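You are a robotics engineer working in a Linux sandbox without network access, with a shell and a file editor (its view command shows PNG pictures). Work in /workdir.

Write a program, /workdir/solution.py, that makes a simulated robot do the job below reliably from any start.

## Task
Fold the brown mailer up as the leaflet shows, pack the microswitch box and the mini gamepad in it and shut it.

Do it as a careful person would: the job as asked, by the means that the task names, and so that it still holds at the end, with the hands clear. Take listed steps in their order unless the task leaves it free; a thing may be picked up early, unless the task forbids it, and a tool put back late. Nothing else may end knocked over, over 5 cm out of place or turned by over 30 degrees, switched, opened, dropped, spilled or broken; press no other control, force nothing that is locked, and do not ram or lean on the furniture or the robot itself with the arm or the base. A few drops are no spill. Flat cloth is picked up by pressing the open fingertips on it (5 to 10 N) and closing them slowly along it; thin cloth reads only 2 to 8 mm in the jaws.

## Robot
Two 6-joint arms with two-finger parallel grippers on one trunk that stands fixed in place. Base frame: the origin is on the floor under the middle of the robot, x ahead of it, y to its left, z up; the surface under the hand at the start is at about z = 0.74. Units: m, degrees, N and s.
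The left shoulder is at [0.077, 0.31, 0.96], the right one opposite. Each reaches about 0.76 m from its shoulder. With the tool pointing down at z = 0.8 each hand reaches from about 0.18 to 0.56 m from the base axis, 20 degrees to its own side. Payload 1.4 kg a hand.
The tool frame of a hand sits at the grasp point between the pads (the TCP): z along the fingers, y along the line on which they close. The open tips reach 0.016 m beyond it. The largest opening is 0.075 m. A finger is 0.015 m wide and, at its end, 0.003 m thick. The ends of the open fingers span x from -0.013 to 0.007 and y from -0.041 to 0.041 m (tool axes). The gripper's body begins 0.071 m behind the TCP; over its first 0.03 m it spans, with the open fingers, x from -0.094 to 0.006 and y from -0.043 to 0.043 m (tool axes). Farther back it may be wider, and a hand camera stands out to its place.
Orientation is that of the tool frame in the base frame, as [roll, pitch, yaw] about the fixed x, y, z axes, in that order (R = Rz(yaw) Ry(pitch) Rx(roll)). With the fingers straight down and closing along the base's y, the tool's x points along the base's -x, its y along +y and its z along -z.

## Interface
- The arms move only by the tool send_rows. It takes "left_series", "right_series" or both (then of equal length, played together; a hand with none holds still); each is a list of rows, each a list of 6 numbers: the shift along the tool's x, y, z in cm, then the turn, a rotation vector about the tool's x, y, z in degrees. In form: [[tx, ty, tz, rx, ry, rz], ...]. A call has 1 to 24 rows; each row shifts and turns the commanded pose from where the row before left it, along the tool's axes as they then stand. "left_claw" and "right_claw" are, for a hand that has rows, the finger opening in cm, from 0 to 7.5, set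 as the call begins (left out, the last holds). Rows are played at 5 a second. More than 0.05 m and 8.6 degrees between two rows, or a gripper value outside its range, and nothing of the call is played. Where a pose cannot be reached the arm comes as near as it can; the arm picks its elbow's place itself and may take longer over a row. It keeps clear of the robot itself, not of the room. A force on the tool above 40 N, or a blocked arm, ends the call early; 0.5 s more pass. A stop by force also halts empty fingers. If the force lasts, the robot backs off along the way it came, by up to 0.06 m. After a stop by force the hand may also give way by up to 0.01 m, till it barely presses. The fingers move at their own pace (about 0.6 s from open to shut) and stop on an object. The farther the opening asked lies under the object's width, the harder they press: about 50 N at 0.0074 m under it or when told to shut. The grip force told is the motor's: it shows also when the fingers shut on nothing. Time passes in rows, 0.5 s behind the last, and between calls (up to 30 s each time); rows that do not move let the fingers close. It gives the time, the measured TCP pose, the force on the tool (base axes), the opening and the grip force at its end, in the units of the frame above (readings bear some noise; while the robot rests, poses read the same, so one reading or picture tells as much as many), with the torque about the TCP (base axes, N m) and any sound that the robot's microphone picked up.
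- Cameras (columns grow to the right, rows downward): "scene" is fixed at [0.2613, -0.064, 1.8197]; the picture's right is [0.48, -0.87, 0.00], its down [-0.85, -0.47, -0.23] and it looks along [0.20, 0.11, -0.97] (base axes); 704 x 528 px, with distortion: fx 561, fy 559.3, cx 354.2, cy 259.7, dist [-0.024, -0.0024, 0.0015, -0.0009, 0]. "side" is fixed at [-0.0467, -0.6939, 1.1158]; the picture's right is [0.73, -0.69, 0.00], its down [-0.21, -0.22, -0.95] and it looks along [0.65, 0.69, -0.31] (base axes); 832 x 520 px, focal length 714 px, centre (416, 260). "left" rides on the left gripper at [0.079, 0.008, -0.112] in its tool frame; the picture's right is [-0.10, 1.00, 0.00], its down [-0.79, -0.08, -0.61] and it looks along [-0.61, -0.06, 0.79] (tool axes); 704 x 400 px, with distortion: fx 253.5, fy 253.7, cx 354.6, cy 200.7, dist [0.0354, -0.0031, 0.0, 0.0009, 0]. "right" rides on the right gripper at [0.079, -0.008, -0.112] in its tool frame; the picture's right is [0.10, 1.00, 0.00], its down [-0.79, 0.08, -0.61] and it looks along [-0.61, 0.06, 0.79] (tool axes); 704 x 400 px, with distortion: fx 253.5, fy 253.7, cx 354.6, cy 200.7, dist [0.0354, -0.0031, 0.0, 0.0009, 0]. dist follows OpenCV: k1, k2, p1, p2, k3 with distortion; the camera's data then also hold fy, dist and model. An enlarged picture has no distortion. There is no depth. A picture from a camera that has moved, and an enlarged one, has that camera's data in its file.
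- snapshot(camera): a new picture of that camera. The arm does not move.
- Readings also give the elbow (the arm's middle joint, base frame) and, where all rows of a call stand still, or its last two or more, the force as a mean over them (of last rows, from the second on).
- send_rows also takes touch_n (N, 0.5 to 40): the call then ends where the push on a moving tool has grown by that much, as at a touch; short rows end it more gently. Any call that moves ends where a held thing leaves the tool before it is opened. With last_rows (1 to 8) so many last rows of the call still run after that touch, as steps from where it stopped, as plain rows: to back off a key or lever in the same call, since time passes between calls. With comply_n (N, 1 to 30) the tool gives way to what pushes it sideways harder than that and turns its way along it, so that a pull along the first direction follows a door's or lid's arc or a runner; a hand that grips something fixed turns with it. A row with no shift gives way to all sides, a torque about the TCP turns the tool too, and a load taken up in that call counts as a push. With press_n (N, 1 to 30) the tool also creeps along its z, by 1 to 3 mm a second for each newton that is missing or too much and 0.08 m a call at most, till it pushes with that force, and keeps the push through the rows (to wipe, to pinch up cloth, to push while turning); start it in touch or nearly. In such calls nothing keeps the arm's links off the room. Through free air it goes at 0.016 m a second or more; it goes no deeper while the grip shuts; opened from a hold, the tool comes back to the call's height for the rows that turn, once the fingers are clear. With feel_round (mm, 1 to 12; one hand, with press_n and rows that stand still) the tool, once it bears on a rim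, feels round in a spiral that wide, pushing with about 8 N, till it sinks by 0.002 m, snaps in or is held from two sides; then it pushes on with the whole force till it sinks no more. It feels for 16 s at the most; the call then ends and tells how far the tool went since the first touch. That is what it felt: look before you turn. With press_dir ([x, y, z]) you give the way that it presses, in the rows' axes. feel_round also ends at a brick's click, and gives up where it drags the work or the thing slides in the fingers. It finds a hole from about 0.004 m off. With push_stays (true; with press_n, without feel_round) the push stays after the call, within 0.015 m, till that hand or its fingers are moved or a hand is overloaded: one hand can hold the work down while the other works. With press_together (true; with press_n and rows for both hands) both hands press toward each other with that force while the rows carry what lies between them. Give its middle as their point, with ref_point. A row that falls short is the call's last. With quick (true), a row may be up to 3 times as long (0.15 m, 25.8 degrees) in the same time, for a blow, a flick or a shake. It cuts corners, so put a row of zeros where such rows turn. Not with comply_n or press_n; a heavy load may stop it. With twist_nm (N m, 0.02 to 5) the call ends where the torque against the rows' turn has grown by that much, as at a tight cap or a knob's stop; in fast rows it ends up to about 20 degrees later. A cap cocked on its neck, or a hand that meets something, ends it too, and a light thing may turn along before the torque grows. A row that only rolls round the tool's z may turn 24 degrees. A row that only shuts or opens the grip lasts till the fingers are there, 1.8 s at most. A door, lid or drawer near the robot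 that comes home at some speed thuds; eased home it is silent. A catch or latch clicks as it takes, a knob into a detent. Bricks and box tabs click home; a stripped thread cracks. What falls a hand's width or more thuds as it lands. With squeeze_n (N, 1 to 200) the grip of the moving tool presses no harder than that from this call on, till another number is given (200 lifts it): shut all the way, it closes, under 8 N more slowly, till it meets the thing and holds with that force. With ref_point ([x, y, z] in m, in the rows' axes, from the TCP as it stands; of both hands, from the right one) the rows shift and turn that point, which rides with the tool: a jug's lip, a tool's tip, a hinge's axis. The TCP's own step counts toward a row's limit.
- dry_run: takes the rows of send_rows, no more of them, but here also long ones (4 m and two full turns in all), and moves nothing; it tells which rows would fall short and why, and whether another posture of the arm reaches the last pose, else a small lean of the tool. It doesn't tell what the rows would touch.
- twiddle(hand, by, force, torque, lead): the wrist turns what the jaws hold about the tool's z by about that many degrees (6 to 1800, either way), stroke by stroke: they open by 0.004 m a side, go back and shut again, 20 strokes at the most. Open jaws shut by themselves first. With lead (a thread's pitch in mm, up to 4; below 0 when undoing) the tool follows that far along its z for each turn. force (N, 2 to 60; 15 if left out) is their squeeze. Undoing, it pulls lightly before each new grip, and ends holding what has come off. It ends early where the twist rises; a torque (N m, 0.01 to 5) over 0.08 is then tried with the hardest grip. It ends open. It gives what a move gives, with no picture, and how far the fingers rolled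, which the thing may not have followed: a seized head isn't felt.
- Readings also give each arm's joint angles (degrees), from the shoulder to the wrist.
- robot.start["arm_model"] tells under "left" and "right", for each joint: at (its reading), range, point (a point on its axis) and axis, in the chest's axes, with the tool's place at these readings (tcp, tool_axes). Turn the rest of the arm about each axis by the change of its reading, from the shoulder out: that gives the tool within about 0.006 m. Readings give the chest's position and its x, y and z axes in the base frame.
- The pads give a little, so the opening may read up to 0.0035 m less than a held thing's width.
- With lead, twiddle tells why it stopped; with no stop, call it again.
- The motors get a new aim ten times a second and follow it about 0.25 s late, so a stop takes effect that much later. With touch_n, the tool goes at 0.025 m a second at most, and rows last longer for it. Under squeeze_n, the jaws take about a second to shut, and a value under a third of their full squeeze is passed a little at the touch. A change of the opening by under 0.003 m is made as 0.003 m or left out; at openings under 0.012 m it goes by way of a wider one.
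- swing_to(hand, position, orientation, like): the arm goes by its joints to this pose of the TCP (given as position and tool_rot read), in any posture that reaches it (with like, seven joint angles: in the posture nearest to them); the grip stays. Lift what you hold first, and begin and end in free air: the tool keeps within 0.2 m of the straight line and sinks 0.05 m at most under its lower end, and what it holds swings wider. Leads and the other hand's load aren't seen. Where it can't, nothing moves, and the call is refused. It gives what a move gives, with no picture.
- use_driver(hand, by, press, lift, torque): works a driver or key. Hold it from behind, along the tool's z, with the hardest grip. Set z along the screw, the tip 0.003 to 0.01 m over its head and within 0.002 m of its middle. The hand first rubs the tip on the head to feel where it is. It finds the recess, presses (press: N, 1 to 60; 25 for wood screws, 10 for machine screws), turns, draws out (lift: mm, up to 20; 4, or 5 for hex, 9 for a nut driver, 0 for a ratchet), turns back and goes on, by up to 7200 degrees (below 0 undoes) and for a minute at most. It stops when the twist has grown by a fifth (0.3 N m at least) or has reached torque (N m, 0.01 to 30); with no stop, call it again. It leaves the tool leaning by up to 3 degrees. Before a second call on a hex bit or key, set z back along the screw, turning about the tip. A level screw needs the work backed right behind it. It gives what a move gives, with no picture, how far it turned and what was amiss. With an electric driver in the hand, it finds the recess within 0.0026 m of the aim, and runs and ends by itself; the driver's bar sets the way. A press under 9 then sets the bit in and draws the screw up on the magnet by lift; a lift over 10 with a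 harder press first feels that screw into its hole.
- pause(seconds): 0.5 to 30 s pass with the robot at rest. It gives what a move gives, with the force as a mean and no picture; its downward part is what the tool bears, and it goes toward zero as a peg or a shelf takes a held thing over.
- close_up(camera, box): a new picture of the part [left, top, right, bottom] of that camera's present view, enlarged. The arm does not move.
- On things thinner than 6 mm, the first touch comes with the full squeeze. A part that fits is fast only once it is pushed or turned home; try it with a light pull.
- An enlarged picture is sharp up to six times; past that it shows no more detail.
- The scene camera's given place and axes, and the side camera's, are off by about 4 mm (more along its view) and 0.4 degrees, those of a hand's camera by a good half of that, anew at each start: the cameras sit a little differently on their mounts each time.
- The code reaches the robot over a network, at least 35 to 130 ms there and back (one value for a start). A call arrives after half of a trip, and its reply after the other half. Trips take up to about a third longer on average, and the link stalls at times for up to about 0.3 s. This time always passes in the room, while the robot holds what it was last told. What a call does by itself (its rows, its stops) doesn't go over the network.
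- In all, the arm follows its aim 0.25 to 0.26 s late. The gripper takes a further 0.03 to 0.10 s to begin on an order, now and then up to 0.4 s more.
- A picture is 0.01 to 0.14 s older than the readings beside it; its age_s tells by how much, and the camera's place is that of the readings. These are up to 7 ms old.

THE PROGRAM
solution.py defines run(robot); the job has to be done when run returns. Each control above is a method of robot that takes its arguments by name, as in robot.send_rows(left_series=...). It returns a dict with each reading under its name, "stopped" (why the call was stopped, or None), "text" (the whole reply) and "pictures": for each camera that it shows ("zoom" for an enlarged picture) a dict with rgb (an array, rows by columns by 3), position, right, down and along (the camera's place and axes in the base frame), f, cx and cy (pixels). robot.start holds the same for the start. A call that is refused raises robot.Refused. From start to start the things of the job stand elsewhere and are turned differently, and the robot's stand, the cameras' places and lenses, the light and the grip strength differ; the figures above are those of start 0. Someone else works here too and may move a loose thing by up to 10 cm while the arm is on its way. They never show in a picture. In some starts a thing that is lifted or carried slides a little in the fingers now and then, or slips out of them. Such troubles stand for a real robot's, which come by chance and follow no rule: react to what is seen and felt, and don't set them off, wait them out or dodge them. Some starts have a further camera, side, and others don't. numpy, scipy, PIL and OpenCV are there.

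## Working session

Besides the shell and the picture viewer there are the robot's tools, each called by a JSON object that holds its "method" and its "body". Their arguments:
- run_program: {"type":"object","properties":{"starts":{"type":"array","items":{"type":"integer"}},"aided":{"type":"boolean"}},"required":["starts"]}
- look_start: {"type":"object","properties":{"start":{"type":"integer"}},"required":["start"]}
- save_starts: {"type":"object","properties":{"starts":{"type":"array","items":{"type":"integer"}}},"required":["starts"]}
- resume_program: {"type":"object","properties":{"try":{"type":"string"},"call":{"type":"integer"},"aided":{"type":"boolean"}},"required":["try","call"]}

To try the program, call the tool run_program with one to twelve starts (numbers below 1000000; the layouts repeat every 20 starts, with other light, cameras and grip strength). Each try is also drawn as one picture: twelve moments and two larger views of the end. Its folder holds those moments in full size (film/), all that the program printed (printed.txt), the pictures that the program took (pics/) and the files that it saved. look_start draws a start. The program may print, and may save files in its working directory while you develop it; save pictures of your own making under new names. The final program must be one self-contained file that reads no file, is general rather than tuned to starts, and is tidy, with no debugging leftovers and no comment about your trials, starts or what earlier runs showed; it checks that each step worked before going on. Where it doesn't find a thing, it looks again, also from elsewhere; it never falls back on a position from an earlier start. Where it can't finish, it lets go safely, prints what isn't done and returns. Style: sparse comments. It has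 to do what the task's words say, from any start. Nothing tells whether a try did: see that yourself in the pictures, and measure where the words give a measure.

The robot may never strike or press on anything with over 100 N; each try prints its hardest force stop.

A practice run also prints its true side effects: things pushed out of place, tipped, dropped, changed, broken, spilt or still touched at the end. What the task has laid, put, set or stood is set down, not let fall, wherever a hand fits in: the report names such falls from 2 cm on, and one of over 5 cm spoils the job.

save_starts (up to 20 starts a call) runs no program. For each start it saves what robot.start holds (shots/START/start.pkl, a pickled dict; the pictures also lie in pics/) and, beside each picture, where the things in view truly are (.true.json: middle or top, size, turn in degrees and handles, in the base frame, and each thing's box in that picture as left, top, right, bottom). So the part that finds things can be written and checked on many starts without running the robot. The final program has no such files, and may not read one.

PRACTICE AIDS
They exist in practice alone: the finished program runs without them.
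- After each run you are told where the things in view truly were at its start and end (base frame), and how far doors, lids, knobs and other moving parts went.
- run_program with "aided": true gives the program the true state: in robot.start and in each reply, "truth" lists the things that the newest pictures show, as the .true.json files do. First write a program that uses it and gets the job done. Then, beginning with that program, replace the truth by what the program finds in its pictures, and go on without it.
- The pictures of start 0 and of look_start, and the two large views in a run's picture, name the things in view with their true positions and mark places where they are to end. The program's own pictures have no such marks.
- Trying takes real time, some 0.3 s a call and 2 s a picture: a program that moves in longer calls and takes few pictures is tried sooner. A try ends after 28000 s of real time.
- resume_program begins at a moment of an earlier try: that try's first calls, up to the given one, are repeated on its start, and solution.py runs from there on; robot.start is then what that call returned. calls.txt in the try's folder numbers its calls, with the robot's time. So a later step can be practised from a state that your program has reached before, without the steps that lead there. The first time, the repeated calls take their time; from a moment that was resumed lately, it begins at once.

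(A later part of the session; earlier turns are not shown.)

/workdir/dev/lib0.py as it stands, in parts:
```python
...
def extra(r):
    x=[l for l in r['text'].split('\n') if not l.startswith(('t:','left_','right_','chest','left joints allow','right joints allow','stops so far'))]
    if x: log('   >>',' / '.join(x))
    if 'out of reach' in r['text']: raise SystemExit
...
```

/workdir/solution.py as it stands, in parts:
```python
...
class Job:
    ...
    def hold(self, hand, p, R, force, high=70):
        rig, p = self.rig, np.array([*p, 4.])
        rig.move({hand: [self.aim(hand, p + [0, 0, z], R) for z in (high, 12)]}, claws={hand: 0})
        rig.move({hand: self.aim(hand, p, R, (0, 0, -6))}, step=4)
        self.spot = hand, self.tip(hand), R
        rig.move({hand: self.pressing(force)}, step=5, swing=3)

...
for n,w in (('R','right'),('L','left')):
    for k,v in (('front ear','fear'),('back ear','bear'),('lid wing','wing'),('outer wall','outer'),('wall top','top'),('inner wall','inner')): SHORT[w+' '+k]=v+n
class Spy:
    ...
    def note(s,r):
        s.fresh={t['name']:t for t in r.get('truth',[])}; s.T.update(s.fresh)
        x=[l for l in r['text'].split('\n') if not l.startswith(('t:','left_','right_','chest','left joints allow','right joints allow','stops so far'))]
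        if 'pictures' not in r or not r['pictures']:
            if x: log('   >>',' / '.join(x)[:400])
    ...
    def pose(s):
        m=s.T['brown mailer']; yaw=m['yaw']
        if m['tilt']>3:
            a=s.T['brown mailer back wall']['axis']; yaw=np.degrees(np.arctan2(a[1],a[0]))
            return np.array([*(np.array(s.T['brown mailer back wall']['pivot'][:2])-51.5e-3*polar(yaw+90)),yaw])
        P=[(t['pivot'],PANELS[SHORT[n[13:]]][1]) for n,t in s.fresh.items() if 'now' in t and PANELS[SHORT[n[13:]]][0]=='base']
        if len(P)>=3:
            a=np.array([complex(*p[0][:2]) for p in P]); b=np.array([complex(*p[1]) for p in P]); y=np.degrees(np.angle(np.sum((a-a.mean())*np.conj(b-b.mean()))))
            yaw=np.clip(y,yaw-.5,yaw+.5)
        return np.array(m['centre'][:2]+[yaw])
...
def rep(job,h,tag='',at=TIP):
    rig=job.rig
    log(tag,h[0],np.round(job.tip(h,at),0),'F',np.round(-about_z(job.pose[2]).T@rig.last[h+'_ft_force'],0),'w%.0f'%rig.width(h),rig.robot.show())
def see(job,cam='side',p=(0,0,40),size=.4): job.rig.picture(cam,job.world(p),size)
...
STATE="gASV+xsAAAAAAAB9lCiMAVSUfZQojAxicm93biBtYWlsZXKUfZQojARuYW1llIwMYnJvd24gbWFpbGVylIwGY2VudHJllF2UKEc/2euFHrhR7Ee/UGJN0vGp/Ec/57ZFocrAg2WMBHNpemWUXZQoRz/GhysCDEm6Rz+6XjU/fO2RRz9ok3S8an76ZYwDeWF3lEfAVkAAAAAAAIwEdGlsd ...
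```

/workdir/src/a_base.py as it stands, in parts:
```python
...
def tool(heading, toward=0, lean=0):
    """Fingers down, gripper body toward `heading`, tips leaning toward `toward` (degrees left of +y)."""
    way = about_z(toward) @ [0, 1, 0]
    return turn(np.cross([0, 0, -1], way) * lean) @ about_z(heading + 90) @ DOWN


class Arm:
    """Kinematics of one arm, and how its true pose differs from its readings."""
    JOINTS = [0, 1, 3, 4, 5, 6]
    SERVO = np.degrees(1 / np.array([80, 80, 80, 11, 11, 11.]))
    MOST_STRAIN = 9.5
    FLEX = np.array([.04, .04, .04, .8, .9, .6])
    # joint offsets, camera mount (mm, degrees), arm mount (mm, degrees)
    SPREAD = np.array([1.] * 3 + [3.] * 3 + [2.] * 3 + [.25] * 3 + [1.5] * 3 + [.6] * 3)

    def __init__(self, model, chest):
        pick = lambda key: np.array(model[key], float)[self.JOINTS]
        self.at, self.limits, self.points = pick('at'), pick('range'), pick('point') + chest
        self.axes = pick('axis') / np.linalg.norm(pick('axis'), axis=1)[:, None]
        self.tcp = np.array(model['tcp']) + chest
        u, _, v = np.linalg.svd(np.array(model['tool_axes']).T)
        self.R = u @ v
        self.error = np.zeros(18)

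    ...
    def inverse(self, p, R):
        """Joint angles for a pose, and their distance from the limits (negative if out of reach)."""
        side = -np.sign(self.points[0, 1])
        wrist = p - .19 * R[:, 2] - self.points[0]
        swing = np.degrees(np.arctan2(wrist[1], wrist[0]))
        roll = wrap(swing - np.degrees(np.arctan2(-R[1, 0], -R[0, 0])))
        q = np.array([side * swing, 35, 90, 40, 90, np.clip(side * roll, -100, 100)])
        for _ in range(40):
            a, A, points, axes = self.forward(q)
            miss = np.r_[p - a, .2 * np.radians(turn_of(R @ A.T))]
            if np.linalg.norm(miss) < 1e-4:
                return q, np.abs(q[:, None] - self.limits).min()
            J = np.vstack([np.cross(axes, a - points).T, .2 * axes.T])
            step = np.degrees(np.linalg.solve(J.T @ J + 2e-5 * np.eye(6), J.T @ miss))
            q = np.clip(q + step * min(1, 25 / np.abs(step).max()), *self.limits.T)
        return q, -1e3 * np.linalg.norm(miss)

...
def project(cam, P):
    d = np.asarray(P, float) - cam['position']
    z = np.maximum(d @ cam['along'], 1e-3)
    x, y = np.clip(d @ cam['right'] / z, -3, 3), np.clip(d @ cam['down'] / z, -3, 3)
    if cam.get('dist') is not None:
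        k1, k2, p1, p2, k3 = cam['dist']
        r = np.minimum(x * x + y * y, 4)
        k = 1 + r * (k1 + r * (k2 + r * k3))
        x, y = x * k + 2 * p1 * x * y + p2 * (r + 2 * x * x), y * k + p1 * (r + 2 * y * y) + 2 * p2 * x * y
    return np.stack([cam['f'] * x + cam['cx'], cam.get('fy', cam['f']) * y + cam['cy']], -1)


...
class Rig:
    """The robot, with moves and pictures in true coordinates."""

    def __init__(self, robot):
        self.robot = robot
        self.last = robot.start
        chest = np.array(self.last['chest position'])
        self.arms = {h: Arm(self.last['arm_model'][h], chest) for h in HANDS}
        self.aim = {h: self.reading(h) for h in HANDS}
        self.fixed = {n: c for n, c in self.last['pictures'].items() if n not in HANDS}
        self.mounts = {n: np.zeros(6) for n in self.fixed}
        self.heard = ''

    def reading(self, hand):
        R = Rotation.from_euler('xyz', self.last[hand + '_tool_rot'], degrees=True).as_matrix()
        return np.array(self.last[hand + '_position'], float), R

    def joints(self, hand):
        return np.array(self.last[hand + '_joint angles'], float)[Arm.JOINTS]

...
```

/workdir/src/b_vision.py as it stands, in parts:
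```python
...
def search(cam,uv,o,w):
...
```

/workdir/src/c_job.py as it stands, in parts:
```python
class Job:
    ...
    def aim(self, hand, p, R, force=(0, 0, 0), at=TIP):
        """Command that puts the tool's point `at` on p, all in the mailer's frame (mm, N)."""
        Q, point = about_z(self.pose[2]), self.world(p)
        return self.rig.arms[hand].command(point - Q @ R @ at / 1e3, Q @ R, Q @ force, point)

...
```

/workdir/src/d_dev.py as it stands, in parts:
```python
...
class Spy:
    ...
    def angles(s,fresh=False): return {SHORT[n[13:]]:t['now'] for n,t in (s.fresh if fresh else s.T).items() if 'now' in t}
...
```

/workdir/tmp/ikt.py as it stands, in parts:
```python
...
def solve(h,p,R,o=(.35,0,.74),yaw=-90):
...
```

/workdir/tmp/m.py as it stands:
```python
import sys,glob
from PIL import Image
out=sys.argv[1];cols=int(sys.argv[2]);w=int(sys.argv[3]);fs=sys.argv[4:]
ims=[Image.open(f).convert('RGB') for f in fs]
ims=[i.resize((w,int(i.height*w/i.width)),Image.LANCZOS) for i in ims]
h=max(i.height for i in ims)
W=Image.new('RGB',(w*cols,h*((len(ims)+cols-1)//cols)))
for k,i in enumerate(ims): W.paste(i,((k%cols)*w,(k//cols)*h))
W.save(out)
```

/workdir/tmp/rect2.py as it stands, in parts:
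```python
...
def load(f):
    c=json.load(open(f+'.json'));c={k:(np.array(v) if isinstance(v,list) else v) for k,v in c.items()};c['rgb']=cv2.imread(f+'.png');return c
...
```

```bash
mkdir -p /workdir/prog && cd /workdir && cat > prog/1_rig.py <<'E'
"""Fold the mailer, pack the microswitch box and the gamepad in it, and shut it.

Units are mm, degrees and N. The mailer's frame lies on the table under the middle of
its base, with x to the right and y toward the lid; its pose is (x, y, yaw).
"""
import re
from collections import namedtuple

import cv2
import numpy as np
from scipy.optimize import least_squares
from scipy.spatial.transform import Rotation

TABLE = 740
SQUARE = -90
HANDS = ('left', 'right')
SIDE = {'left': -1, 'right': 1}
OTHER = {'left': 'right', 'right': 'left'}
TIP = np.array([0., 0, 16])
ZERO = np.zeros(3)
DOWN = np.diag([-1., 1, -1])

Command = namedtuple('Command', 'position R margin')


class Failed(Exception):
    pass


def turn(vector):
    """Rotation matrix of a rotation vector."""
    return cv2.Rodrigues(np.radians(np.asarray(vector, float)))[0]


def turn_of(R):
    return Rotation.from_matrix(R).as_rotvec(degrees=True)


def about_x(angle):
    return turn([angle, 0, 0])


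def about_z(angle):
    return turn([0, 0, angle])


def polar(angle):
    return np.array([np.cos(np.radians(angle)), np.sin(np.radians(angle))])


def bearing(vector):
    return np.degrees(np.arctan2(vector[1], vector[0]))


def wrap(angle, period=360):
    return (angle + period / 2) % period - period / 2


def unit(vector):
    return vector / (np.linalg.norm(vector, axis=-1, keepdims=True) + 1e-9)


def tool(heading, toward=0, lean=0):
    """Fingers down, gripper body toward `heading`, tips leaning toward `toward` (degrees left of +y)."""
    way = about_z(toward) @ [0, 1, 0]
    return turn(np.cross([0, 0, -1], way) * lean) @ about_z(heading + 90) @ DOWN


def jaw(R, width, side, x=0, z=16):
    """A point of the tool on that finger which lies toward `side`."""
    return np.array([x, np.sign(R[:, 1] @ side) * width / 2, z])


class Arm:
    """Kinematics of one arm, and how its true pose differs from its readings."""
    JOINTS = [0, 1, 3, 4, 5, 6]
    # degrees per N m: what the servos yield, and what bends beyond the encoders
    SERVO = np.degrees(1 / np.array([80, 80, 80, 11, 11, 11.]))
    FLEX = np.array([.04, .04, .04, .8, .9, .6])
    MOST_STRAIN = 9.5
    # joint offsets, camera mount (shift, turn), arm mount (shift, turn)
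    SPREAD = np.repeat([1, 3, 2, .25, 1.5, .6], 3)

    def __init__(self, model, chest):
        self.at, self.limits, points, axes = (np.array(model[key], float)[self.JOINTS]
                                              for key in ('at', 'range', 'point', 'axis'))
        self.points, self.axes = 1e3 * (points + chest), unit(axes)
        self.tcp = 1e3 * (np.array(model['tcp']) + chest)
        u, _, v = np.linalg.svd(np.array(model['tool_axes']).T)
        self.R = u @ v
        self.error = np.zeros(18)

    def forward(self, q):
        R, t, points, axes = np.eye(3), ZERO, [], []
        for point, axis, angle in zip(self.points, self.axes, q - self.at):
            points.append(R @ point + t)
            axes.append(R @ axis)
            Q = turn(axis * angle)
            R, t = R @ Q, t + R @ (point - Q @ point)
        return R @ self.tcp + t, R @ self.R, np.array(points), np.array(axes)

    def inverse(self, p, R):
        """Joint angles for a pose, and their distance from the limits (negative if out of reach)."""
        side = -np.sign(self.points[0, 1])
        swing = bearing(p - 190 * R[:, 2] - self.points[0])
        roll = wrap(swing - bearing(-R[:, 0]))
        q = np.array([side * swing, 35, 90, 40, 90, np.clip(side * roll, -100, 100)])
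        for _ in range(40):
            a, A, points, axes = self.forward(q)
            miss = np.r_[p - a, 200 * np.radians(turn_of(R @ A.T))]
            if np.linalg.norm(miss) < .1:
                return q, np.abs(q[:, None] - self.limits).min()
            J = np.vstack([np.cross(axes, a - points).T, 200 * axes.T])
            step = np.degrees(np.linalg.solve(J.T @ J + 20 * np.eye(6), J.T @ miss))
            q = np.clip(q + step * min(1, 25 / np.abs(step).max()), *self.limits.T)
        return q, -np.linalg.norm(miss)

    def sag(self, q):
        p, R, points, axes = self.forward(q)
        weights = [(1, 10, points[2]), (2, 10, points[2:4].mean(0)), (3, 4.5, points[4]),
                   (4, 4, points[5]), (5, 7, p - R @ [20, 0, 130])]
        torque = sum(-w * np.cross(axes, at - points)[:, 2] * (np.arange(6) <= k) for k, w, at in weights)
        return self.FLEX * (torque / 1e3 - [0, 9, 5, .3, 0, 0])

    def true_pose(self, q, error=None, sag=None):
        e = self.error if error is None else error
        p, R = self.forward(q + e[:6] + (self.sag(q) if sag is None else sag))[:2]
        Q = turn(e[15:])
        return self.points[0] + Q @ (p - self.points[0]) + e[12:15], Q @ R

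    def command(self, point, R, force=ZERO, at=TIP):
        """The pose to command so that the tool's point `at` truly lies on `point` and pushes with `force`."""
        Q = turn(self.error[15:]).T
        point = self.points[0] + Q @ (point - self.error[12:15] - self.points[0])
        q, margin = self.inverse(point - Q @ R @ at, Q @ R)
        _, _, points, axes = self.forward(q)
        strain = np.cross(axes, point - points) @ force / 1e3 * (self.SERVO + self.FLEX)
        q = q - self.error[:6] - self.sag(q) + strain * min(1, self.MOST_STRAIN / (np.abs(strain).max() + 1e-9))
        if margin >= 0:
            margin = min((q - self.limits[:, 0]).min(), (self.limits[:, 1] - q).min())
        return Command(*self.forward(q)[:2], margin)


class Camera:
    """One picture, with the lens and the pose that it was taken with."""

    def __init__(self, name, data):
        self.name, self.rgb = name, np.asarray(data['rgb'])
        self.position = 1e3 * np.array(data['position'], float)
        self.axes = np.column_stack([data['right'], data['down'], data['along']])
        self.focal = np.array([data['f'], data.get('fy') or data['f']])
        self.centre = np.array([data['cx'], data['cy']])
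        self.dist = np.zeros(5) if data.get('dist') is None else np.array(data['dist'], float)
        self.size = np.array(self.rgb.shape[1::-1])
        smooth = cv2.GaussianBlur(self.rgb.astype('f4'), (0, 0), .7)
        self.brown = (smooth[..., 0] - smooth[..., 2]) / (smooth.sum(2) + 30)
        self.light = smooth.mean(2)

    def posed(self, position, axes):
        other = Camera.__new__(Camera)
        other.__dict__.update(self.__dict__, position=position, axes=axes)
        return other

    def nudged(self, error):
        return self.posed(self.position + error[:3], turn(error[3:]) @ self.axes)

    def depth(self, points):
        return (points - self.position) @ self.axes[:, 2]

    def project(self, points):
        d = (points - self.position) @ self.axes
        x, y = (np.clip(d[..., k] / np.maximum(d[..., 2], 1), -3, 3) for k in (0, 1))
        k1, k2, p1, p2, k3 = self.dist
        r = np.minimum(x * x + y * y, 4)
        k = 1 + r * (k1 + r * (k2 + r * k3))
        bent = [x * k + 2 * p1 * x * y + p2 * (r + 2 * x * x), y * k + p1 * (r + 2 * y * y) + 2 * p2 * x * y]
        return np.stack(bent, -1) * self.focal + self.centre


class Rig:
    """The robot, with moves and pictures in true coordinates."""

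    def __init__(self, robot):
        self.robot = robot
        self.last = robot.start
        chest = np.array(self.last['chest position'])
        self.arms = {h: Arm(self.last['arm_model'][h], chest) for h in HANDS}
        self.aim = {h: self.reading(h) for h in HANDS}
        self.scene = Camera('scene', self.last['pictures']['scene'])
        self.scene_error = np.zeros(6)
        self.clicks = 0

    def reading(self, hand):
        R = Rotation.from_euler('xyz', self.last[hand + '_tool_rot'], degrees=True).as_matrix()
        return Command(1e3 * np.array(self.last[hand + '_position']), R, 0)

    def joints(self, hand):
        return np.array(self.last[hand + '_joint angles'], float)[Arm.JOINTS]

    def bent_joints(self, hand):
        q = self.joints(hand)
        strain = np.clip(self.arms[hand].inverse(*self.aim[hand][:2])[0] - q, -15, 15)
        return q - strain * Arm.FLEX / Arm.SERVO

    def pose(self, hand):
        return self.arms[hand].true_pose(self.bent_joints(hand))

    def tip(self, hand, at=TIP):
        p, R = self.pose(hand)
        return p + R @ at

    def width(self, hand):
        return 1e3 * self.last[hand + '_width']

    def rows(self, ways, step, swing):
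        """Rows for each hand, and for each row the number of the waypoint that it leads to."""
        rows, leads_to = {h: [] for h in ways}, []
        now = {h: self.aim[h] for h in ways}
        for i in range(max(map(len, ways.values()))):
            goal = {h: way[min(i, len(way) - 1)] for h, way in ways.items()}
            shift = {h: goal[h].position - now[h].position for h in ways}
            spin = {h: turn_of(now[h].R.T @ goal[h].R) for h in ways}
            n = max(max(np.linalg.norm(shift[h]) / step, np.linalg.norm(spin[h]) / swing) for h in ways)
            n = max(1, int(np.ceil(n)))
            for h in ways:
                for k in range(n):
                    R = now[h].R @ turn(spin[h] * k / n)
                    rows[h].append([float(v) for v in (*(R.T @ shift[h] / n / 10), *(spin[h] / n))])
            leads_to += [i] * n
            now = goal
        return rows, leads_to

    def move(self, ways, step=35, swing=8, claws=None, **options):
        """Play each hand's list of commands, all hands together."""
        for hand, way in ways.items():
            if any(command.margin < 0 for command in way):
                raise Failed(f'the {hand} hand cannot reach its place')
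        rows, leads_to = self.rows(ways, step, swing)
        options.update({h + '_claw': mm / 10 for h, mm in (claws or {}).items()})
        for i in range(0, len(leads_to), 24):
            try:
                self.last = self.robot.send_rows(**{h + '_series': r[i:i + 24] for h, r in rows.items()}, **options)
            except self.robot.Refused as refusal:
                raise Failed(f'a move was refused: {refusal}')
            text = self.last['text']
            self.clicks += len(re.findall('heard:.*click', text))
            if self.last['stopped'] or 'out of reach' in text:
                self.aim.update({h: self.reading(h) for h in ways})
                lost = re.search(r'row (\d+).*left the tool', text)
                if not lost:
                    raise Failed('an arm was stopped on its way')
                done = leads_to[min(i + int(lost.group(1)), len(leads_to)) - 1]
                return self.move({h: way[min(done, len(way) - 1):] for h, way in ways.items()}, step, swing)
        self.aim.update({h: way[-1] for h, way in ways.items()})

    def grip(self, hand, width, **options):
        self.move({hand: [self.aim[hand]] * 2}, claws={hand: width}, **options)

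    def wait(self, seconds):
        self.last = self.robot.pause(seconds=seconds)

    def raw_picture(self, name, centre=None, span=None):
        """A camera's picture as reported; of the scene camera, enlarged to `span` around `centre` if given."""
        if centre is None:
            cam = Camera(name, self.robot.snapshot(camera=name)['pictures'][name])
        else:
            size = self.scene.size
            half = size / 2 * min(1, span * self.scene.focal[0] / self.scene.depth(centre) / size[1])
            middle = np.clip(self.scene.project(centre), half, size - half)
            box = [int(v) for v in (*(middle - half), *(middle + half))]
            cam = Camera(name, self.robot.close_up(camera=name, box=box)['pictures']['zoom'])
        if name in HANDS:
            p, R, _ = self.reading(name)
            cam.mount = R.T @ (cam.position - p), R.T @ cam.axes
            cam.joints = self.bent_joints(name)
            cam.sag = self.arms[name].sag(cam.joints)
        return cam

    def corrected(self, cam, error=None):
        if cam.name not in HANDS:
            return cam.nudged(self.scene_error if error is None else error)
        arm = self.arms[cam.name]
        e = arm.error if error is None else error
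        p, R = arm.true_pose(cam.joints, e, cam.sag)
        return cam.posed(p + R @ (cam.mount[0] + e[6:9]), R @ turn(e[9:12]) @ cam.mount[1])

    def picture(self, name, centre=None, span=None):
        return self.corrected(self.raw_picture(name, centre, span))
E
cat > prog/2_model.py <<'E'
def arc(x, y, radius, angles):
    return [tuple((x, y) + radius * polar(a)) for a in angles]


def mirrored(half):
    return half + [(-x, y) for x, y in half[::-1]]


Panel = namedtuple('Panel', 'parent pivot axis outline')
BACK, WALL_TOP, LID_END, TUCK_END = 51.5, 110.6, 209.8, 263.5
EAR_X, WING_X, INNER_X = 84.8, 76.7, 154.1


def blank():
    """The die-cut blank. Base and back wall both hinge on the table, as either may be the one that lies flat."""
    panels = {
        'base': (None, (0, BACK), (-1, 0), mirrored([(88.2, -BACK), (88.2, BACK)])),
        'front': ('base', (0, -BACK), (-1, 0),
                  mirrored(arc(0, -WALL_TOP, 11, (70, 35, 0)) + [(85.5, -WALL_TOP), (85.5, -BACK)])),
        'back': (None, (0, BACK), (1, 0), mirrored([(85.5, BACK), (85.5, WALL_TOP)])),
        'lid': ('back', (0, WALL_TOP), (1, 0), mirrored([(78, WALL_TOP), (78, LID_END)])),
        'tuck': ('lid', (0, LID_END), (1, 0), mirrored([(72, LID_END)] + arc(50, TUCK_END - 22, 22, (0, 30, 60, 90))))}
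    ear = [(EAR_X, 55), (128.5, 55), (132.5, 59), (132.5, 93.5), (108, 107.5), (EAR_X, 107.5)]
    wing = [(WING_X, 113), (90, 116), (104, 126), (127, 156), (127, 187), (78, 203.5), (WING_X, 203.5)]
    inner = [(INNER_X, 48.5), (211.5, 46), (211.5, 8), (214, 8)]
    for side, s in SIDE.items():
        for name, parent, outline in (
                ('front ear', 'front', [(x, -y) for x, y in ear]),
                ('back ear', 'back', ear),
                ('wing', 'lid', wing),
                ('outer', 'base', [(88.2, -53), (147.4, -53), (147.4, 53), (88.2, 53)]),
                ('top', f'{side} outer', [(147.4, -48.5), (INNER_X, -48.5), (INNER_X, 48.5), (147.4, 48.5)]),
                ('inner', f'{side} top', inner + [(x, -y) for x, y in inner[::-1]])):
            panels[f'{side} {name}'] = parent, (s * outline[0][0], 0), (0, -s), [(s * x, y) for x, y in outline]
    return {name: Panel(parent, np.array([*pivot, 1.5]), np.array([*axis, 0.]), np.array(outline, 'f4'))
            for name, (parent, pivot, axis, outline) in panels.items()}


PANELS = blank()


def fold(angles):
    """Each panel's turn and shift from the flat blank, for these hinge angles."""
    frames = {None: (np.eye(3), ZERO)}
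    for name, panel in PANELS.items():
        Q, (R, t) = turn(panel.axis * angles.get(name, 0)), frames[panel.parent]
        frames[name] = R @ Q, t + R @ (panel.pivot - Q @ panel.pivot)
    return frames


def on(name, angles, spot, z=1.5):
    R, t = fold(angles)[name]
    return R @ [*spot, z] + t


def placed(pose, points):
    return np.asarray(points, float) @ about_z(pose[2]).T + [pose[0], pose[1], TABLE]


class Touch(namedtuple('Touch', 'point R force at', defaults=(ZERO, TIP))):
    """The tool's point `at` on `point` of the mailer's frame, turned to R and pushing with `force`."""

    def beside(self, *shift):
        return Touch(np.add(self.point, shift), self.R, ZERO, self.at)

    def pushing(self, *force):
        return self._replace(force=np.array(force, float))


def finger_skin():
    points = []
    for z in np.arange(16, -62, -2.):
        edge = np.interp(-z, [-16, 3, 22, 35, 48], [-6, -25, -45, -60, -94])
        thickness = np.interp(-z, [-16, 10, 45, 62], [2, 7, 23, 25])
        for x in np.linspace(edge, 6, int((6 - edge) / 3) + 2):
            points += [(x, 0, z), (x, thickness * np.interp(x, [-94, -40, 6], [.3, .8, 1]), z)]
    return np.array(points)


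FINGER = finger_skin()


def contact(name, angles, spot, R, moment=0, width=0, side=None):
    """Where the fingers, with their tip over `spot`, first meet a panel's outer face, and the push for a hinge moment."""
    panel, (Q, t) = PANELS[name], fold(angles)[name]
    signs = (1, -1) if side is None else (np.sign(R[:, 1] @ side),)
    skin = np.concatenate([(FINGER + [0, width / 2, 0]) * [1, s, 1] for s in signs])
    flat = (skin - TIP - [0, np.mean(signs) * width / 2, 0]) @ R.T @ Q + [*spot, 0]
    k = next(k for k in np.argsort(-flat[:, 2])
             if cv2.pointPolygonTest(panel.outline, flat[k, :2].tolist(), False) >= 0)
    lever = abs(np.cross(flat[k] - panel.pivot, panel.axis)[2])
    return Touch(Q @ [*flat[k, :2], 0] + t, R, Q[:, 2] * moment / max(lever, 15), skin[k])


def blend(table, u):
    """The row of a table for the value u of its first column."""
    first, *others = zip(*table)
    return [np.interp(u, first, column) for column in others]
E
cat > tmp/reach.py <<'E'
import json,pickle
exec(open('/workdir/prog/1_rig.py').read()); exec(open('/workdir/prog/2_model.py').read())
st=pickle.load(open('/workdir/shots/0/start.pkl','rb')); A={h:Arm(st['arm_model'][h],np.array(st['chest position'])) for h in HANDS}
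for n in range(20):
    T=json.load(open(f'/workdir/shots/{n}/pics/000_scene.true.json')); T=T if isinstance(T,list) else T['things']; d={t['name']:t for t in T}; out=[]
    for k,h in (('mini gamepad','left'),('microswitch box','right')):
        t=d[k]; c=np.array([*t['centre'][:2],.745])*1e3
        out.append([[int(A[h].command(c+[0,0,z],about_z(t['yaw']+f)@turn([0,-l,0])@DOWN).margin) for f in (0,180) for l in (0,15)] for z in (0,100)])
    print(n,out)
print(A['left'].limits)
for z in (745,800,900): print(z,max(r for r in range(300,700,5) if A['left'].command(np.array([77+r,310,z]),DOWN).margin>2))
E
python3 tmp/reach.py
```

```text
0 [[[34, 55, -54, -73], [16, 37, -54, -73]], [[-39, -59, 36, 55], [-39, -59, 19, 37]]]
1 [[[-155, -163, -25, 44], [-155, -188, -29, 26]], [[-151, -161, 38, 63], [-151, -161, 21, 45]]]
2 [[[-147, -159, 52, 49], [-147, -159, 33, 52]], [[48, 39, 5, -17], [38, 47, 5, -17]]]
3 [[[-46, -71, 53, 51], [-46, -71, 34, 48]], [[48, 32, -136, -152], [38, 41, -136, -152]]]
4 [[[49, 56, -141, -153], [30, 51, -141, -153]], [[6, -8, 53, 56], [6, -8, 34, 43]]]
5 [[[28, 38, 13, 7], [9, 21, 13, 6]], [[-203, -206, 48, 57], [-203, -206, 29, 51]]]
6 [[[41, 57, -18, -41], [24, 39, -18, -41]], [[56, 43, -100, -120], [36, 51, -100, -120]]]
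7 [[[-110, -125, 45, 64], [-110, -125, 27, 47]], [[29, 57, -146, -156], [10, 39, -146, -156]]]
8 [[[28, 21, 40, 33], [28, 21, 31, 32]], [[47, 60, 1, -22], [29, 41, 1, -22]]]
9 [[[-110, -127, 54, 47], [-110, -127, 34, 52]], [[55, 48, 15, 6], [37, 42, 15, 6]]]
10 [[[-50, -72, 47, 64], [-50, -72, 29, 45]], [[30, 22, 39, 31], [30, 22, 33, 31]]]
11 [[[44, 64, -183, -188], [26, 49, -183, -188]], [[7, -3, 55, 52], [7, -3, 35, 44]]]
12 [[[18, -1, -8, 21], [-5, -24, -20, -5]], [[38, 64, -197, -200], [21, 46, -197, -200]]]
13 [[[49, 57, -74, -95], [31, 48, -74, -95]], [[-39, -68, 53, 40], [-39, -68, 37, 49]]]
14 [[[56, 50, 4, -13], [36, 45, 4, -13]], [[52, 41, -4, -37], [38, 48, -4, -37]]]
15 [[[14, 3, 47, 40], [14, 3, 39, 44]], [[-123, -139, 53, 48], [-123, -139, 34, 52]]]
16 [[[18, 9, 51, 44], [18, 9, 35, 40]], [[50, 38, -19, -52], [38, 47, -19, -52]]]
17 [[[49, 61, -16, -42], [31, 44, -16, -42]], [[51, 57, -33, -59], [32, 46, -33, -59]]]
18 [[[-176, -182, 25, 56], [-176, -182, 6, 39]], [[0, -27, 50, 61], [0, -27, 31, 43]]]
19 [[[55, 43, -197, -201], [35, 52, -197, -201]], [[-194, -199, 46, 29], [-194, -199, 39, 39]]]
[[-148.  173.]
 [ -88.  118.]
 [   2.  175.]
 [ -88.   88.]
 [   2.  178.]
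 [-118.  118.]]
745 470
800 465
900 420
```

```bash
cd /workdir && python3 tmp/m.py tmp/a.png 4 480 $(for n in 2 3 5 10 12 14 16 19; do echo shots/$n/pics/000_scene.png; done)
```

```text
(no output)
```

View /workdir/tmp/a.png

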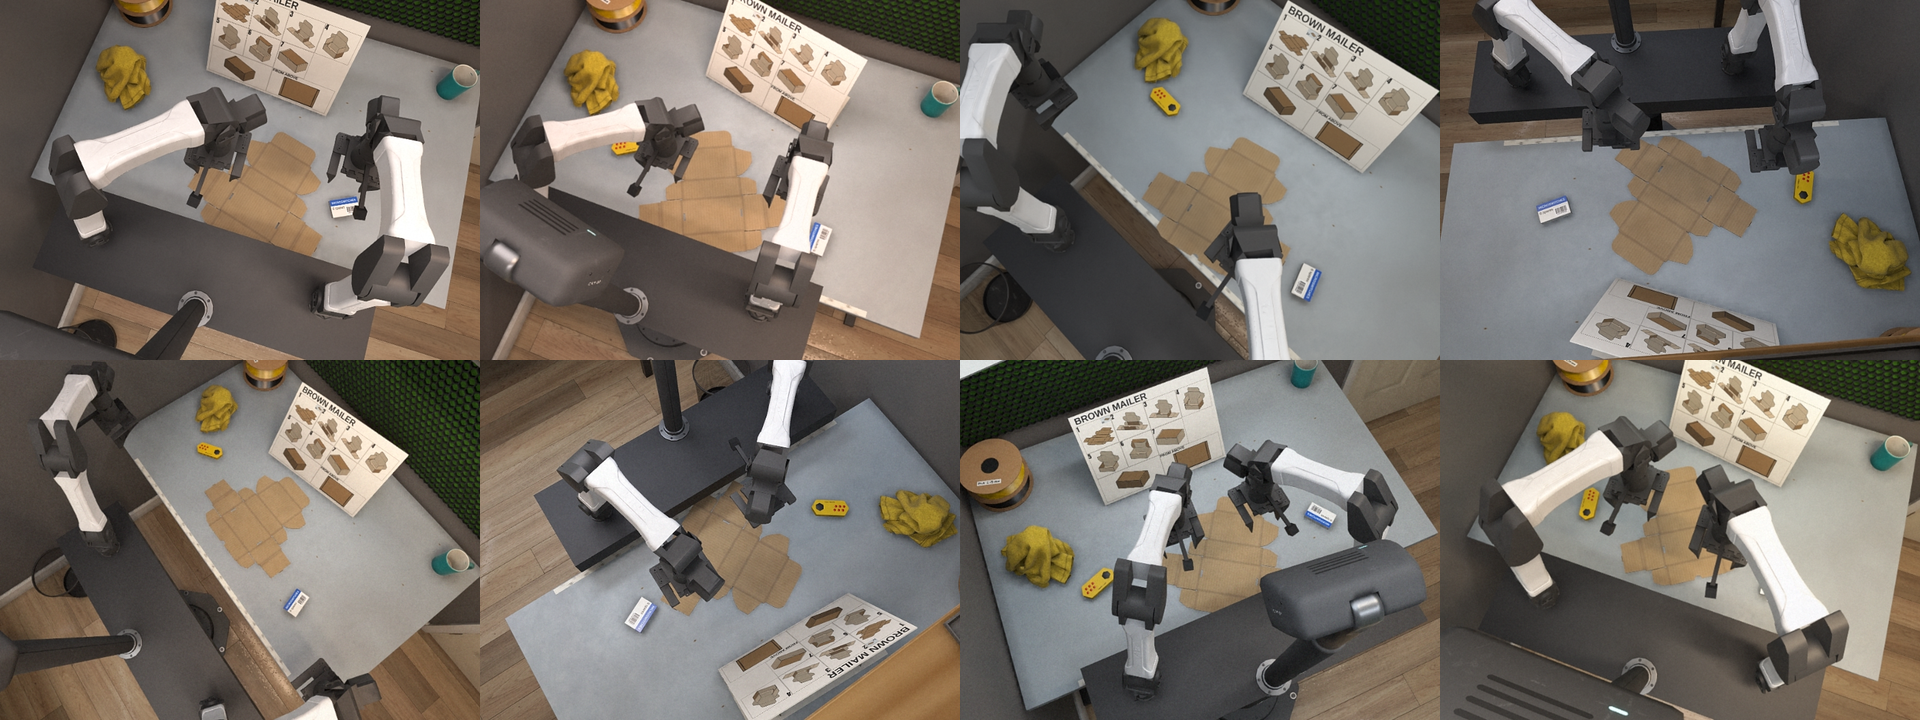

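```bash
cd /workdir && cat > prog/4_hands.py <<'E'
class Hands:
    """Both hands at work on the mailer, whose pose and hinge angles are kept up to date."""

    def __init__(self, robot):
        self.rig = Rig(robot)
        self.pose, self.angles = None, {}
        self.bias = dict.fromkeys(HANDS, ZERO)
        self.holder = self.hold = self.anchor = None
        self.carrying = None

    def angle(self, name):
        return self.angles.get(name, 0)

    def command(self, hand, touch, pose=None):
        pose = self.pose if pose is None else pose
        Q = about_z(pose[2])
        point = placed(pose, touch.point + self.bias[hand])
        return self.rig.arms[hand].command(point, Q @ touch.R, Q @ touch.force, touch.at)

    def tip(self, hand, at=TIP):
        return (self.rig.tip(hand, at) - placed(self.pose, ZERO)) @ about_z(self.pose[2])

    def together(self, ways, step=8, **options):
        self.rig.move({h: [self.command(h, touch) for touch in way] for h, way in ways.items()}, step, **options)
        self.follow()

    def go(self, hand, *way, step=8, claw=None, trim=0):
        """Follow the touches. With `trim`, that share of the last miss is made up for in later moves."""
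        self.together({hand: way}, step, claws=None if claw is None else {hand: claw})
        bias = self.bias[hand] + trim * (way[-1].point - self.tip(hand, way[-1].at))
        self.bias[hand] = bias * min(1, 22 / (np.linalg.norm(bias) + 1e-9))

    def fly(self, hand, *way, step=30, claw=None):
        self.bias[hand] = ZERO
        self.go(hand, *way, step=step, claw=claw)

    def rest(self, *hands):
        """Hover beside the mailer, out of the scene camera's way, with the hand's camera on it."""
        square = [*self.pose[:2], SQUARE]
        self.bias.update(dict.fromkeys(hands, ZERO))
        self.rig.move({h: [self.command(h, Touch((SIDE[h] * 225, -50, 135), tool(SIDE[h] * 90, SIDE[h] * 90, 35)), square)]
                       for h in hands})

    def station(self, hands, x=300, y=360, z=960):
        self.rig.move({h: [self.rig.arms[h].command(np.array([x, -SIDE[h] * y, z]), DOWN)] for h in hands},
                      claws=dict.fromkeys(hands, 75))

    def press(self, hand, spot, R, force, high):
        """Pin the flat card to the table under a fingertip."""
        touch = Touch((*spot, 4), R)
        self.fly(hand, touch.beside(0, 0, high), touch.beside(0, 0, 8), claw=0)
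        self.go(hand, touch.pushing(0, 0, -6), step=4)
        touch = Touch(self.tip(hand), R)
        self.together({hand: [touch.pushing(*force)]}, 5, swing=3)
        return touch

    def attach(self, hand, R):
        """From now on the mailer goes where this hand takes it."""
        self.holder, self.hold = hand, Touch(self.tip(hand), R)
        self.bias[hand] = ZERO
        self.anchor = self.tip(hand, ZERO), self.pose[2] - bearing(self.rig.pose(hand)[1][:, 1])

    def follow(self):
        if self.holder:
            (p, R), (point, yaw) = self.rig.pose(self.holder), self.anchor
            yaw = wrap(yaw + bearing(R[:, 1]))
            self.pose = np.array([*(p - about_z(yaw) @ point)[:2], yaw])

    def bear_down(self, force, step=6):
        self.go(self.holder, self.hold.pushing(0, 0, -force), step=step)

    def let_go(self):
        hand, hold, self.holder = self.holder, self.hold, None
        self.go(hand, hold, step=12)
        self.rig.grip(hand, 30)
        self.fly(hand, hold.beside(0, -10, 55), hold.beside(SIDE[hand] * 110, -20, 85), step=20)
        self.rest(hand)

    def look(self, *hinges):
        """Measure the mailer's pose and these hinge angles."""
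        centre = placed(self.pose, (0, 40, 40))
        cams = [self.rig.picture('scene', centre, 560)] + [self.rig.picture(h) for h in HANDS]
        self.pose, self.angles = measure(cams, self.pose, self.angles, hinges)
        if self.holder:
            self.attach(self.holder, self.hold.R)

    def back_off(self):
        """After a move that went wrong, take the hands that hold nothing straight up and aside."""
        for hand in HANDS:
            if hand != self.holder:
                self.rig.aim[hand] = self.rig.reading(hand)
                self.rig.grip(hand, max(self.rig.width(hand), 12))
                here = Touch(self.tip(hand), about_z(self.pose[2]).T @ self.rig.pose(hand)[1])
                away = here.beside(*(-50 * here.R[:, 2]))
                self.fly(hand, away, away.beside(SIDE[hand] * 50, 0, 20), step=15)
                self.rest(hand)
E
cat > prog/5_job.py <<'E'
FRONT, REAR = np.array([0, -1, 0]), np.array([0, 1, 0])


def swing(x, R, at, angle, radius, inward=0, onward=0, z=0):
    """A touch on the base and front wall while they are tipped up about the back crease."""
    c, s = polar(angle)
    force = np.array([0, inward * c + onward * s, onward * c - inward * s])
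    return Touch(np.array([x, BACK - radius * c, z + radius * s]), R, force, at)


class Job(Hands):
    def survey(self):
        """Find the flat blank, and calibrate arms and cameras on its outline."""
        rig = self.rig
        self.station(HANDS)
        self.pose = self.find_blank()
        views = [rig.raw_picture('scene', placed(self.pose, (0, 70, 0)), 520)]
        x, y, _ = placed(self.pose, (0, 30, 0))
        for ahead, aside, z, heading, toward, lean in ((100, 230, 884, 30, 0, 0), (80, 190, 866, 10, 45, 30),
                                                       (160, 260, 847, 50, 90, 35), (220, 280, 885, 100, 90, 15),
                                                       (200, 180, 865, 130, 20, 20)):
            goals = {h: rig.arms[h].command(np.array([max(x, 340) / 2 + ahead, y - s * aside, z]),
                                            about_z(SQUARE) @ tool(s * heading, s * toward, lean))
                     for h, s in SIDE.items()}
            ways = {h: [goal] * 2 for h, goal in goals.items() if goal.margin > 2}
            if ways:
                rig.move(ways)
                views += [rig.raw_picture(h) for h in ways]
        self.pose = calibrate(rig, views, self.pose)
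        self.station(HANDS)

    def drag(self, goal):
        """Slide the flat blank to `goal` under two pressing fingertips."""
        rig, start = self.rig, self.pose
        ahead = np.clip(330 - min(start[0], goal[0]), -20, 85)
        across = about_z(wrap(goal[2] - start[2]) / 2)
        spots = {h: across @ [s * 85, 0, 4] + [0, ahead, 0] for h, s in SIDE.items()}

        def reach(hand, point, force=ZERO):
            return rig.arms[hand].command(point, about_z(SQUARE) @ tool(SIDE[hand] * 40, SIDE[hand] * 75, 22), force)

        rig.move({h: [reach(h, placed(start, spots[h] + [0, 0, z])) for z in (70, 12)] for h in HANDS},
                 claws=dict.fromkeys(HANDS, 0))
        rig.move({h: [reach(h, placed(start, spots[h]), (0, 0, -4))] for h in HANDS}, 4)
        spots = {h: self.tip(h) for h in HANDS}
        for share in (.5, 1, 1):
            ways = {}
            for h in HANDS:
                to = placed(start + share * (goal - start), spots[h])
                gap = (to - rig.tip(h)) * [1, 1, 0]
                ways[h] = [reach(h, to, 3 * gap / max(np.linalg.norm(gap), 8) - [0, 0, 4])]
            rig.move(ways, 8)
        for z, step in ((0, 6), (60, 30)):
            rig.move({h: [reach(h, rig.tip(h) + [0, 0, z])] for h in HANDS}, step)
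        self.pose = goal
        self.rest(*HANDS)
        self.look()

    def lift_edge(self, push):
        """Take the front edge up by the friction of one finger pad, which leaves the back crease a little bent."""
        R = tool(90, 0, 11)
        at = jaw(R, 30, FRONT)
        edge = Touch((36, -120, 0), R, ZERO, at)
        self.fly('right', edge.beside(0, -2, 40), edge.beside(0, 0, 10))
        self.go('right', edge.pushing(0, 0, -3), step=4)
        z = self.tip('right', at)[2]
        self.go('right', edge.beside(0, 12, z).pushing(0, 5, -2), step=4)
        radius = BACK - self.tip('right', at)[1]
        self.go('right', *[swing(36, R, at, a, radius, push, onward, z)
                           for a, onward in ((0, -1), (10, 1.5), (20, 2.2), (28, 2.2), (36, 2.2))])
        self.angles.update(base=32, front=6)
        self.look('base')
        lifted = self.angle('base') > 18
        if lifted:
            self.go('right', *[swing(36, R, at, a, radius, inward, onward, z)
                               for a, inward, onward in ((30, 5, 1), (20, 2, 0), (20, -3, 0))], step=15)
        self.angles.update(base=6 * lifted, front=0)
        return lifted

    def tip_base(self, push):
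        """Pin the back wall, and tip the base up until it stays clear of the table."""
        self.fly('right', Touch((36, -105, 70), tool(90, 0, 11)), claw=30)
        pin = self.press('left', (-18, 100), tool(-90, -85, 38), (1, -2, -15), 66)
        if self.angle('base') > 4 or self.lift_edge(push):
            R, start = tool(90, 55, 30), self.angle('base')
            at = jaw(R, 9, REAR, 0, 3)
            self.fly('right', swing(38, R, at, start + 16, 162).beside(0, -20, 0), claw=0)
            self.fly('right', swing(38, R, at, start, 162).beside(0, -10, 0), step=12)
            self.go('right', *[swing(38, R, at, a, 162, 4, min(2.2, (a - start) / 10))
                               for a in np.linspace(start, 75, 7)], step=12)
            self.go('right', *[swing(38, R, at, a, 162, 2, 1) for a in (65, 50, 40)],
                    swing(38, R, at, 35, 162).beside(0, -45, 0), step=15)
            self.angles['base'] = 29
        self.rest('right')
        self.go('left', pin.pushing(0, 0, -4), step=10)
        self.look('base')
        pin = Touch(self.tip('left'), pin.R)
        pull = min(0, self.crease_x - self.pose[0]) if self.angle('base') > 18 else 0
        if pull < -8:
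            self.go('left', pin.beside(0, pull, 0).pushing(0, -3, -4))
            self.pose = self.pose + [pull, 0, 0]
            pin = Touch(self.tip('left'), pin.R)
        self.fly('left', pin, pin.beside(0, 0, 70), pin.beside(-150, -40, 130), step=20)
        self.rest('left')
        self.look('base')

    def crease_back(self):
        """Pin the lid and lay the base right over, so that the back crease comes to rest near square."""
        R = tool(90, 60, 30)
        edge, face = jaw(R, 9, REAR, 0, 3), jaw(R, 4, REAR)
        self.fly('left', Touch((-150, 170, 130), tool(-90, -80, 38)))
        pin = self.press('left', (-40, 243), tool(-90, -80, 38), (0, -1, -12), 35)
        start = self.angle('base')
        self.fly('right', swing(45, R, edge, start, 162).beside(20, -20, 40), claw=0)
        self.go('right', swing(45, R, edge, start, 162).beside(0, -10, 0),
                *[swing(45, R, edge, a, 162, 3, a / 35) for a in (40, 50, 65, 80) if a > start], step=12)
        self.go('right', *[swing(45, R, face, a, r, 0, force) for a, r, force in
                           ((92, 146, 2.4), (105, 140, 2.4), (115, 122, 2.9), (124, 100, 3.5), (132, 88, 4))], step=12)
        self.go('right', *[swing(45, R, face, a, 88, -2, force) for a, force in ((138, 5), (143, 7))])
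        self.rig.wait(8)
        clear = swing(45, R, face, 65, 150)
        self.go('right', *[swing(45, R, face, a, r, 0, force) for a, r, force in
                           ((135, 88, 4), (122, 105, 2), (110, 130, 1), (95, 146, .5), (80, 146, 0))],
                clear, clear.beside(60, -25, 20), step=15)
        self.fly('left', pin, pin.beside(0, 0, 30), pin.beside(-150, -70, 150), pin.beside(-200, -220, 170), step=20)
        self.rest(*HANDS)
        self.angles.update(base=82, lid=11)
        self.look('base', 'lid')

    def stand_walls(self):
        """Pinch the front wall and bring the base down: the front wall folds up and the back wall rises."""
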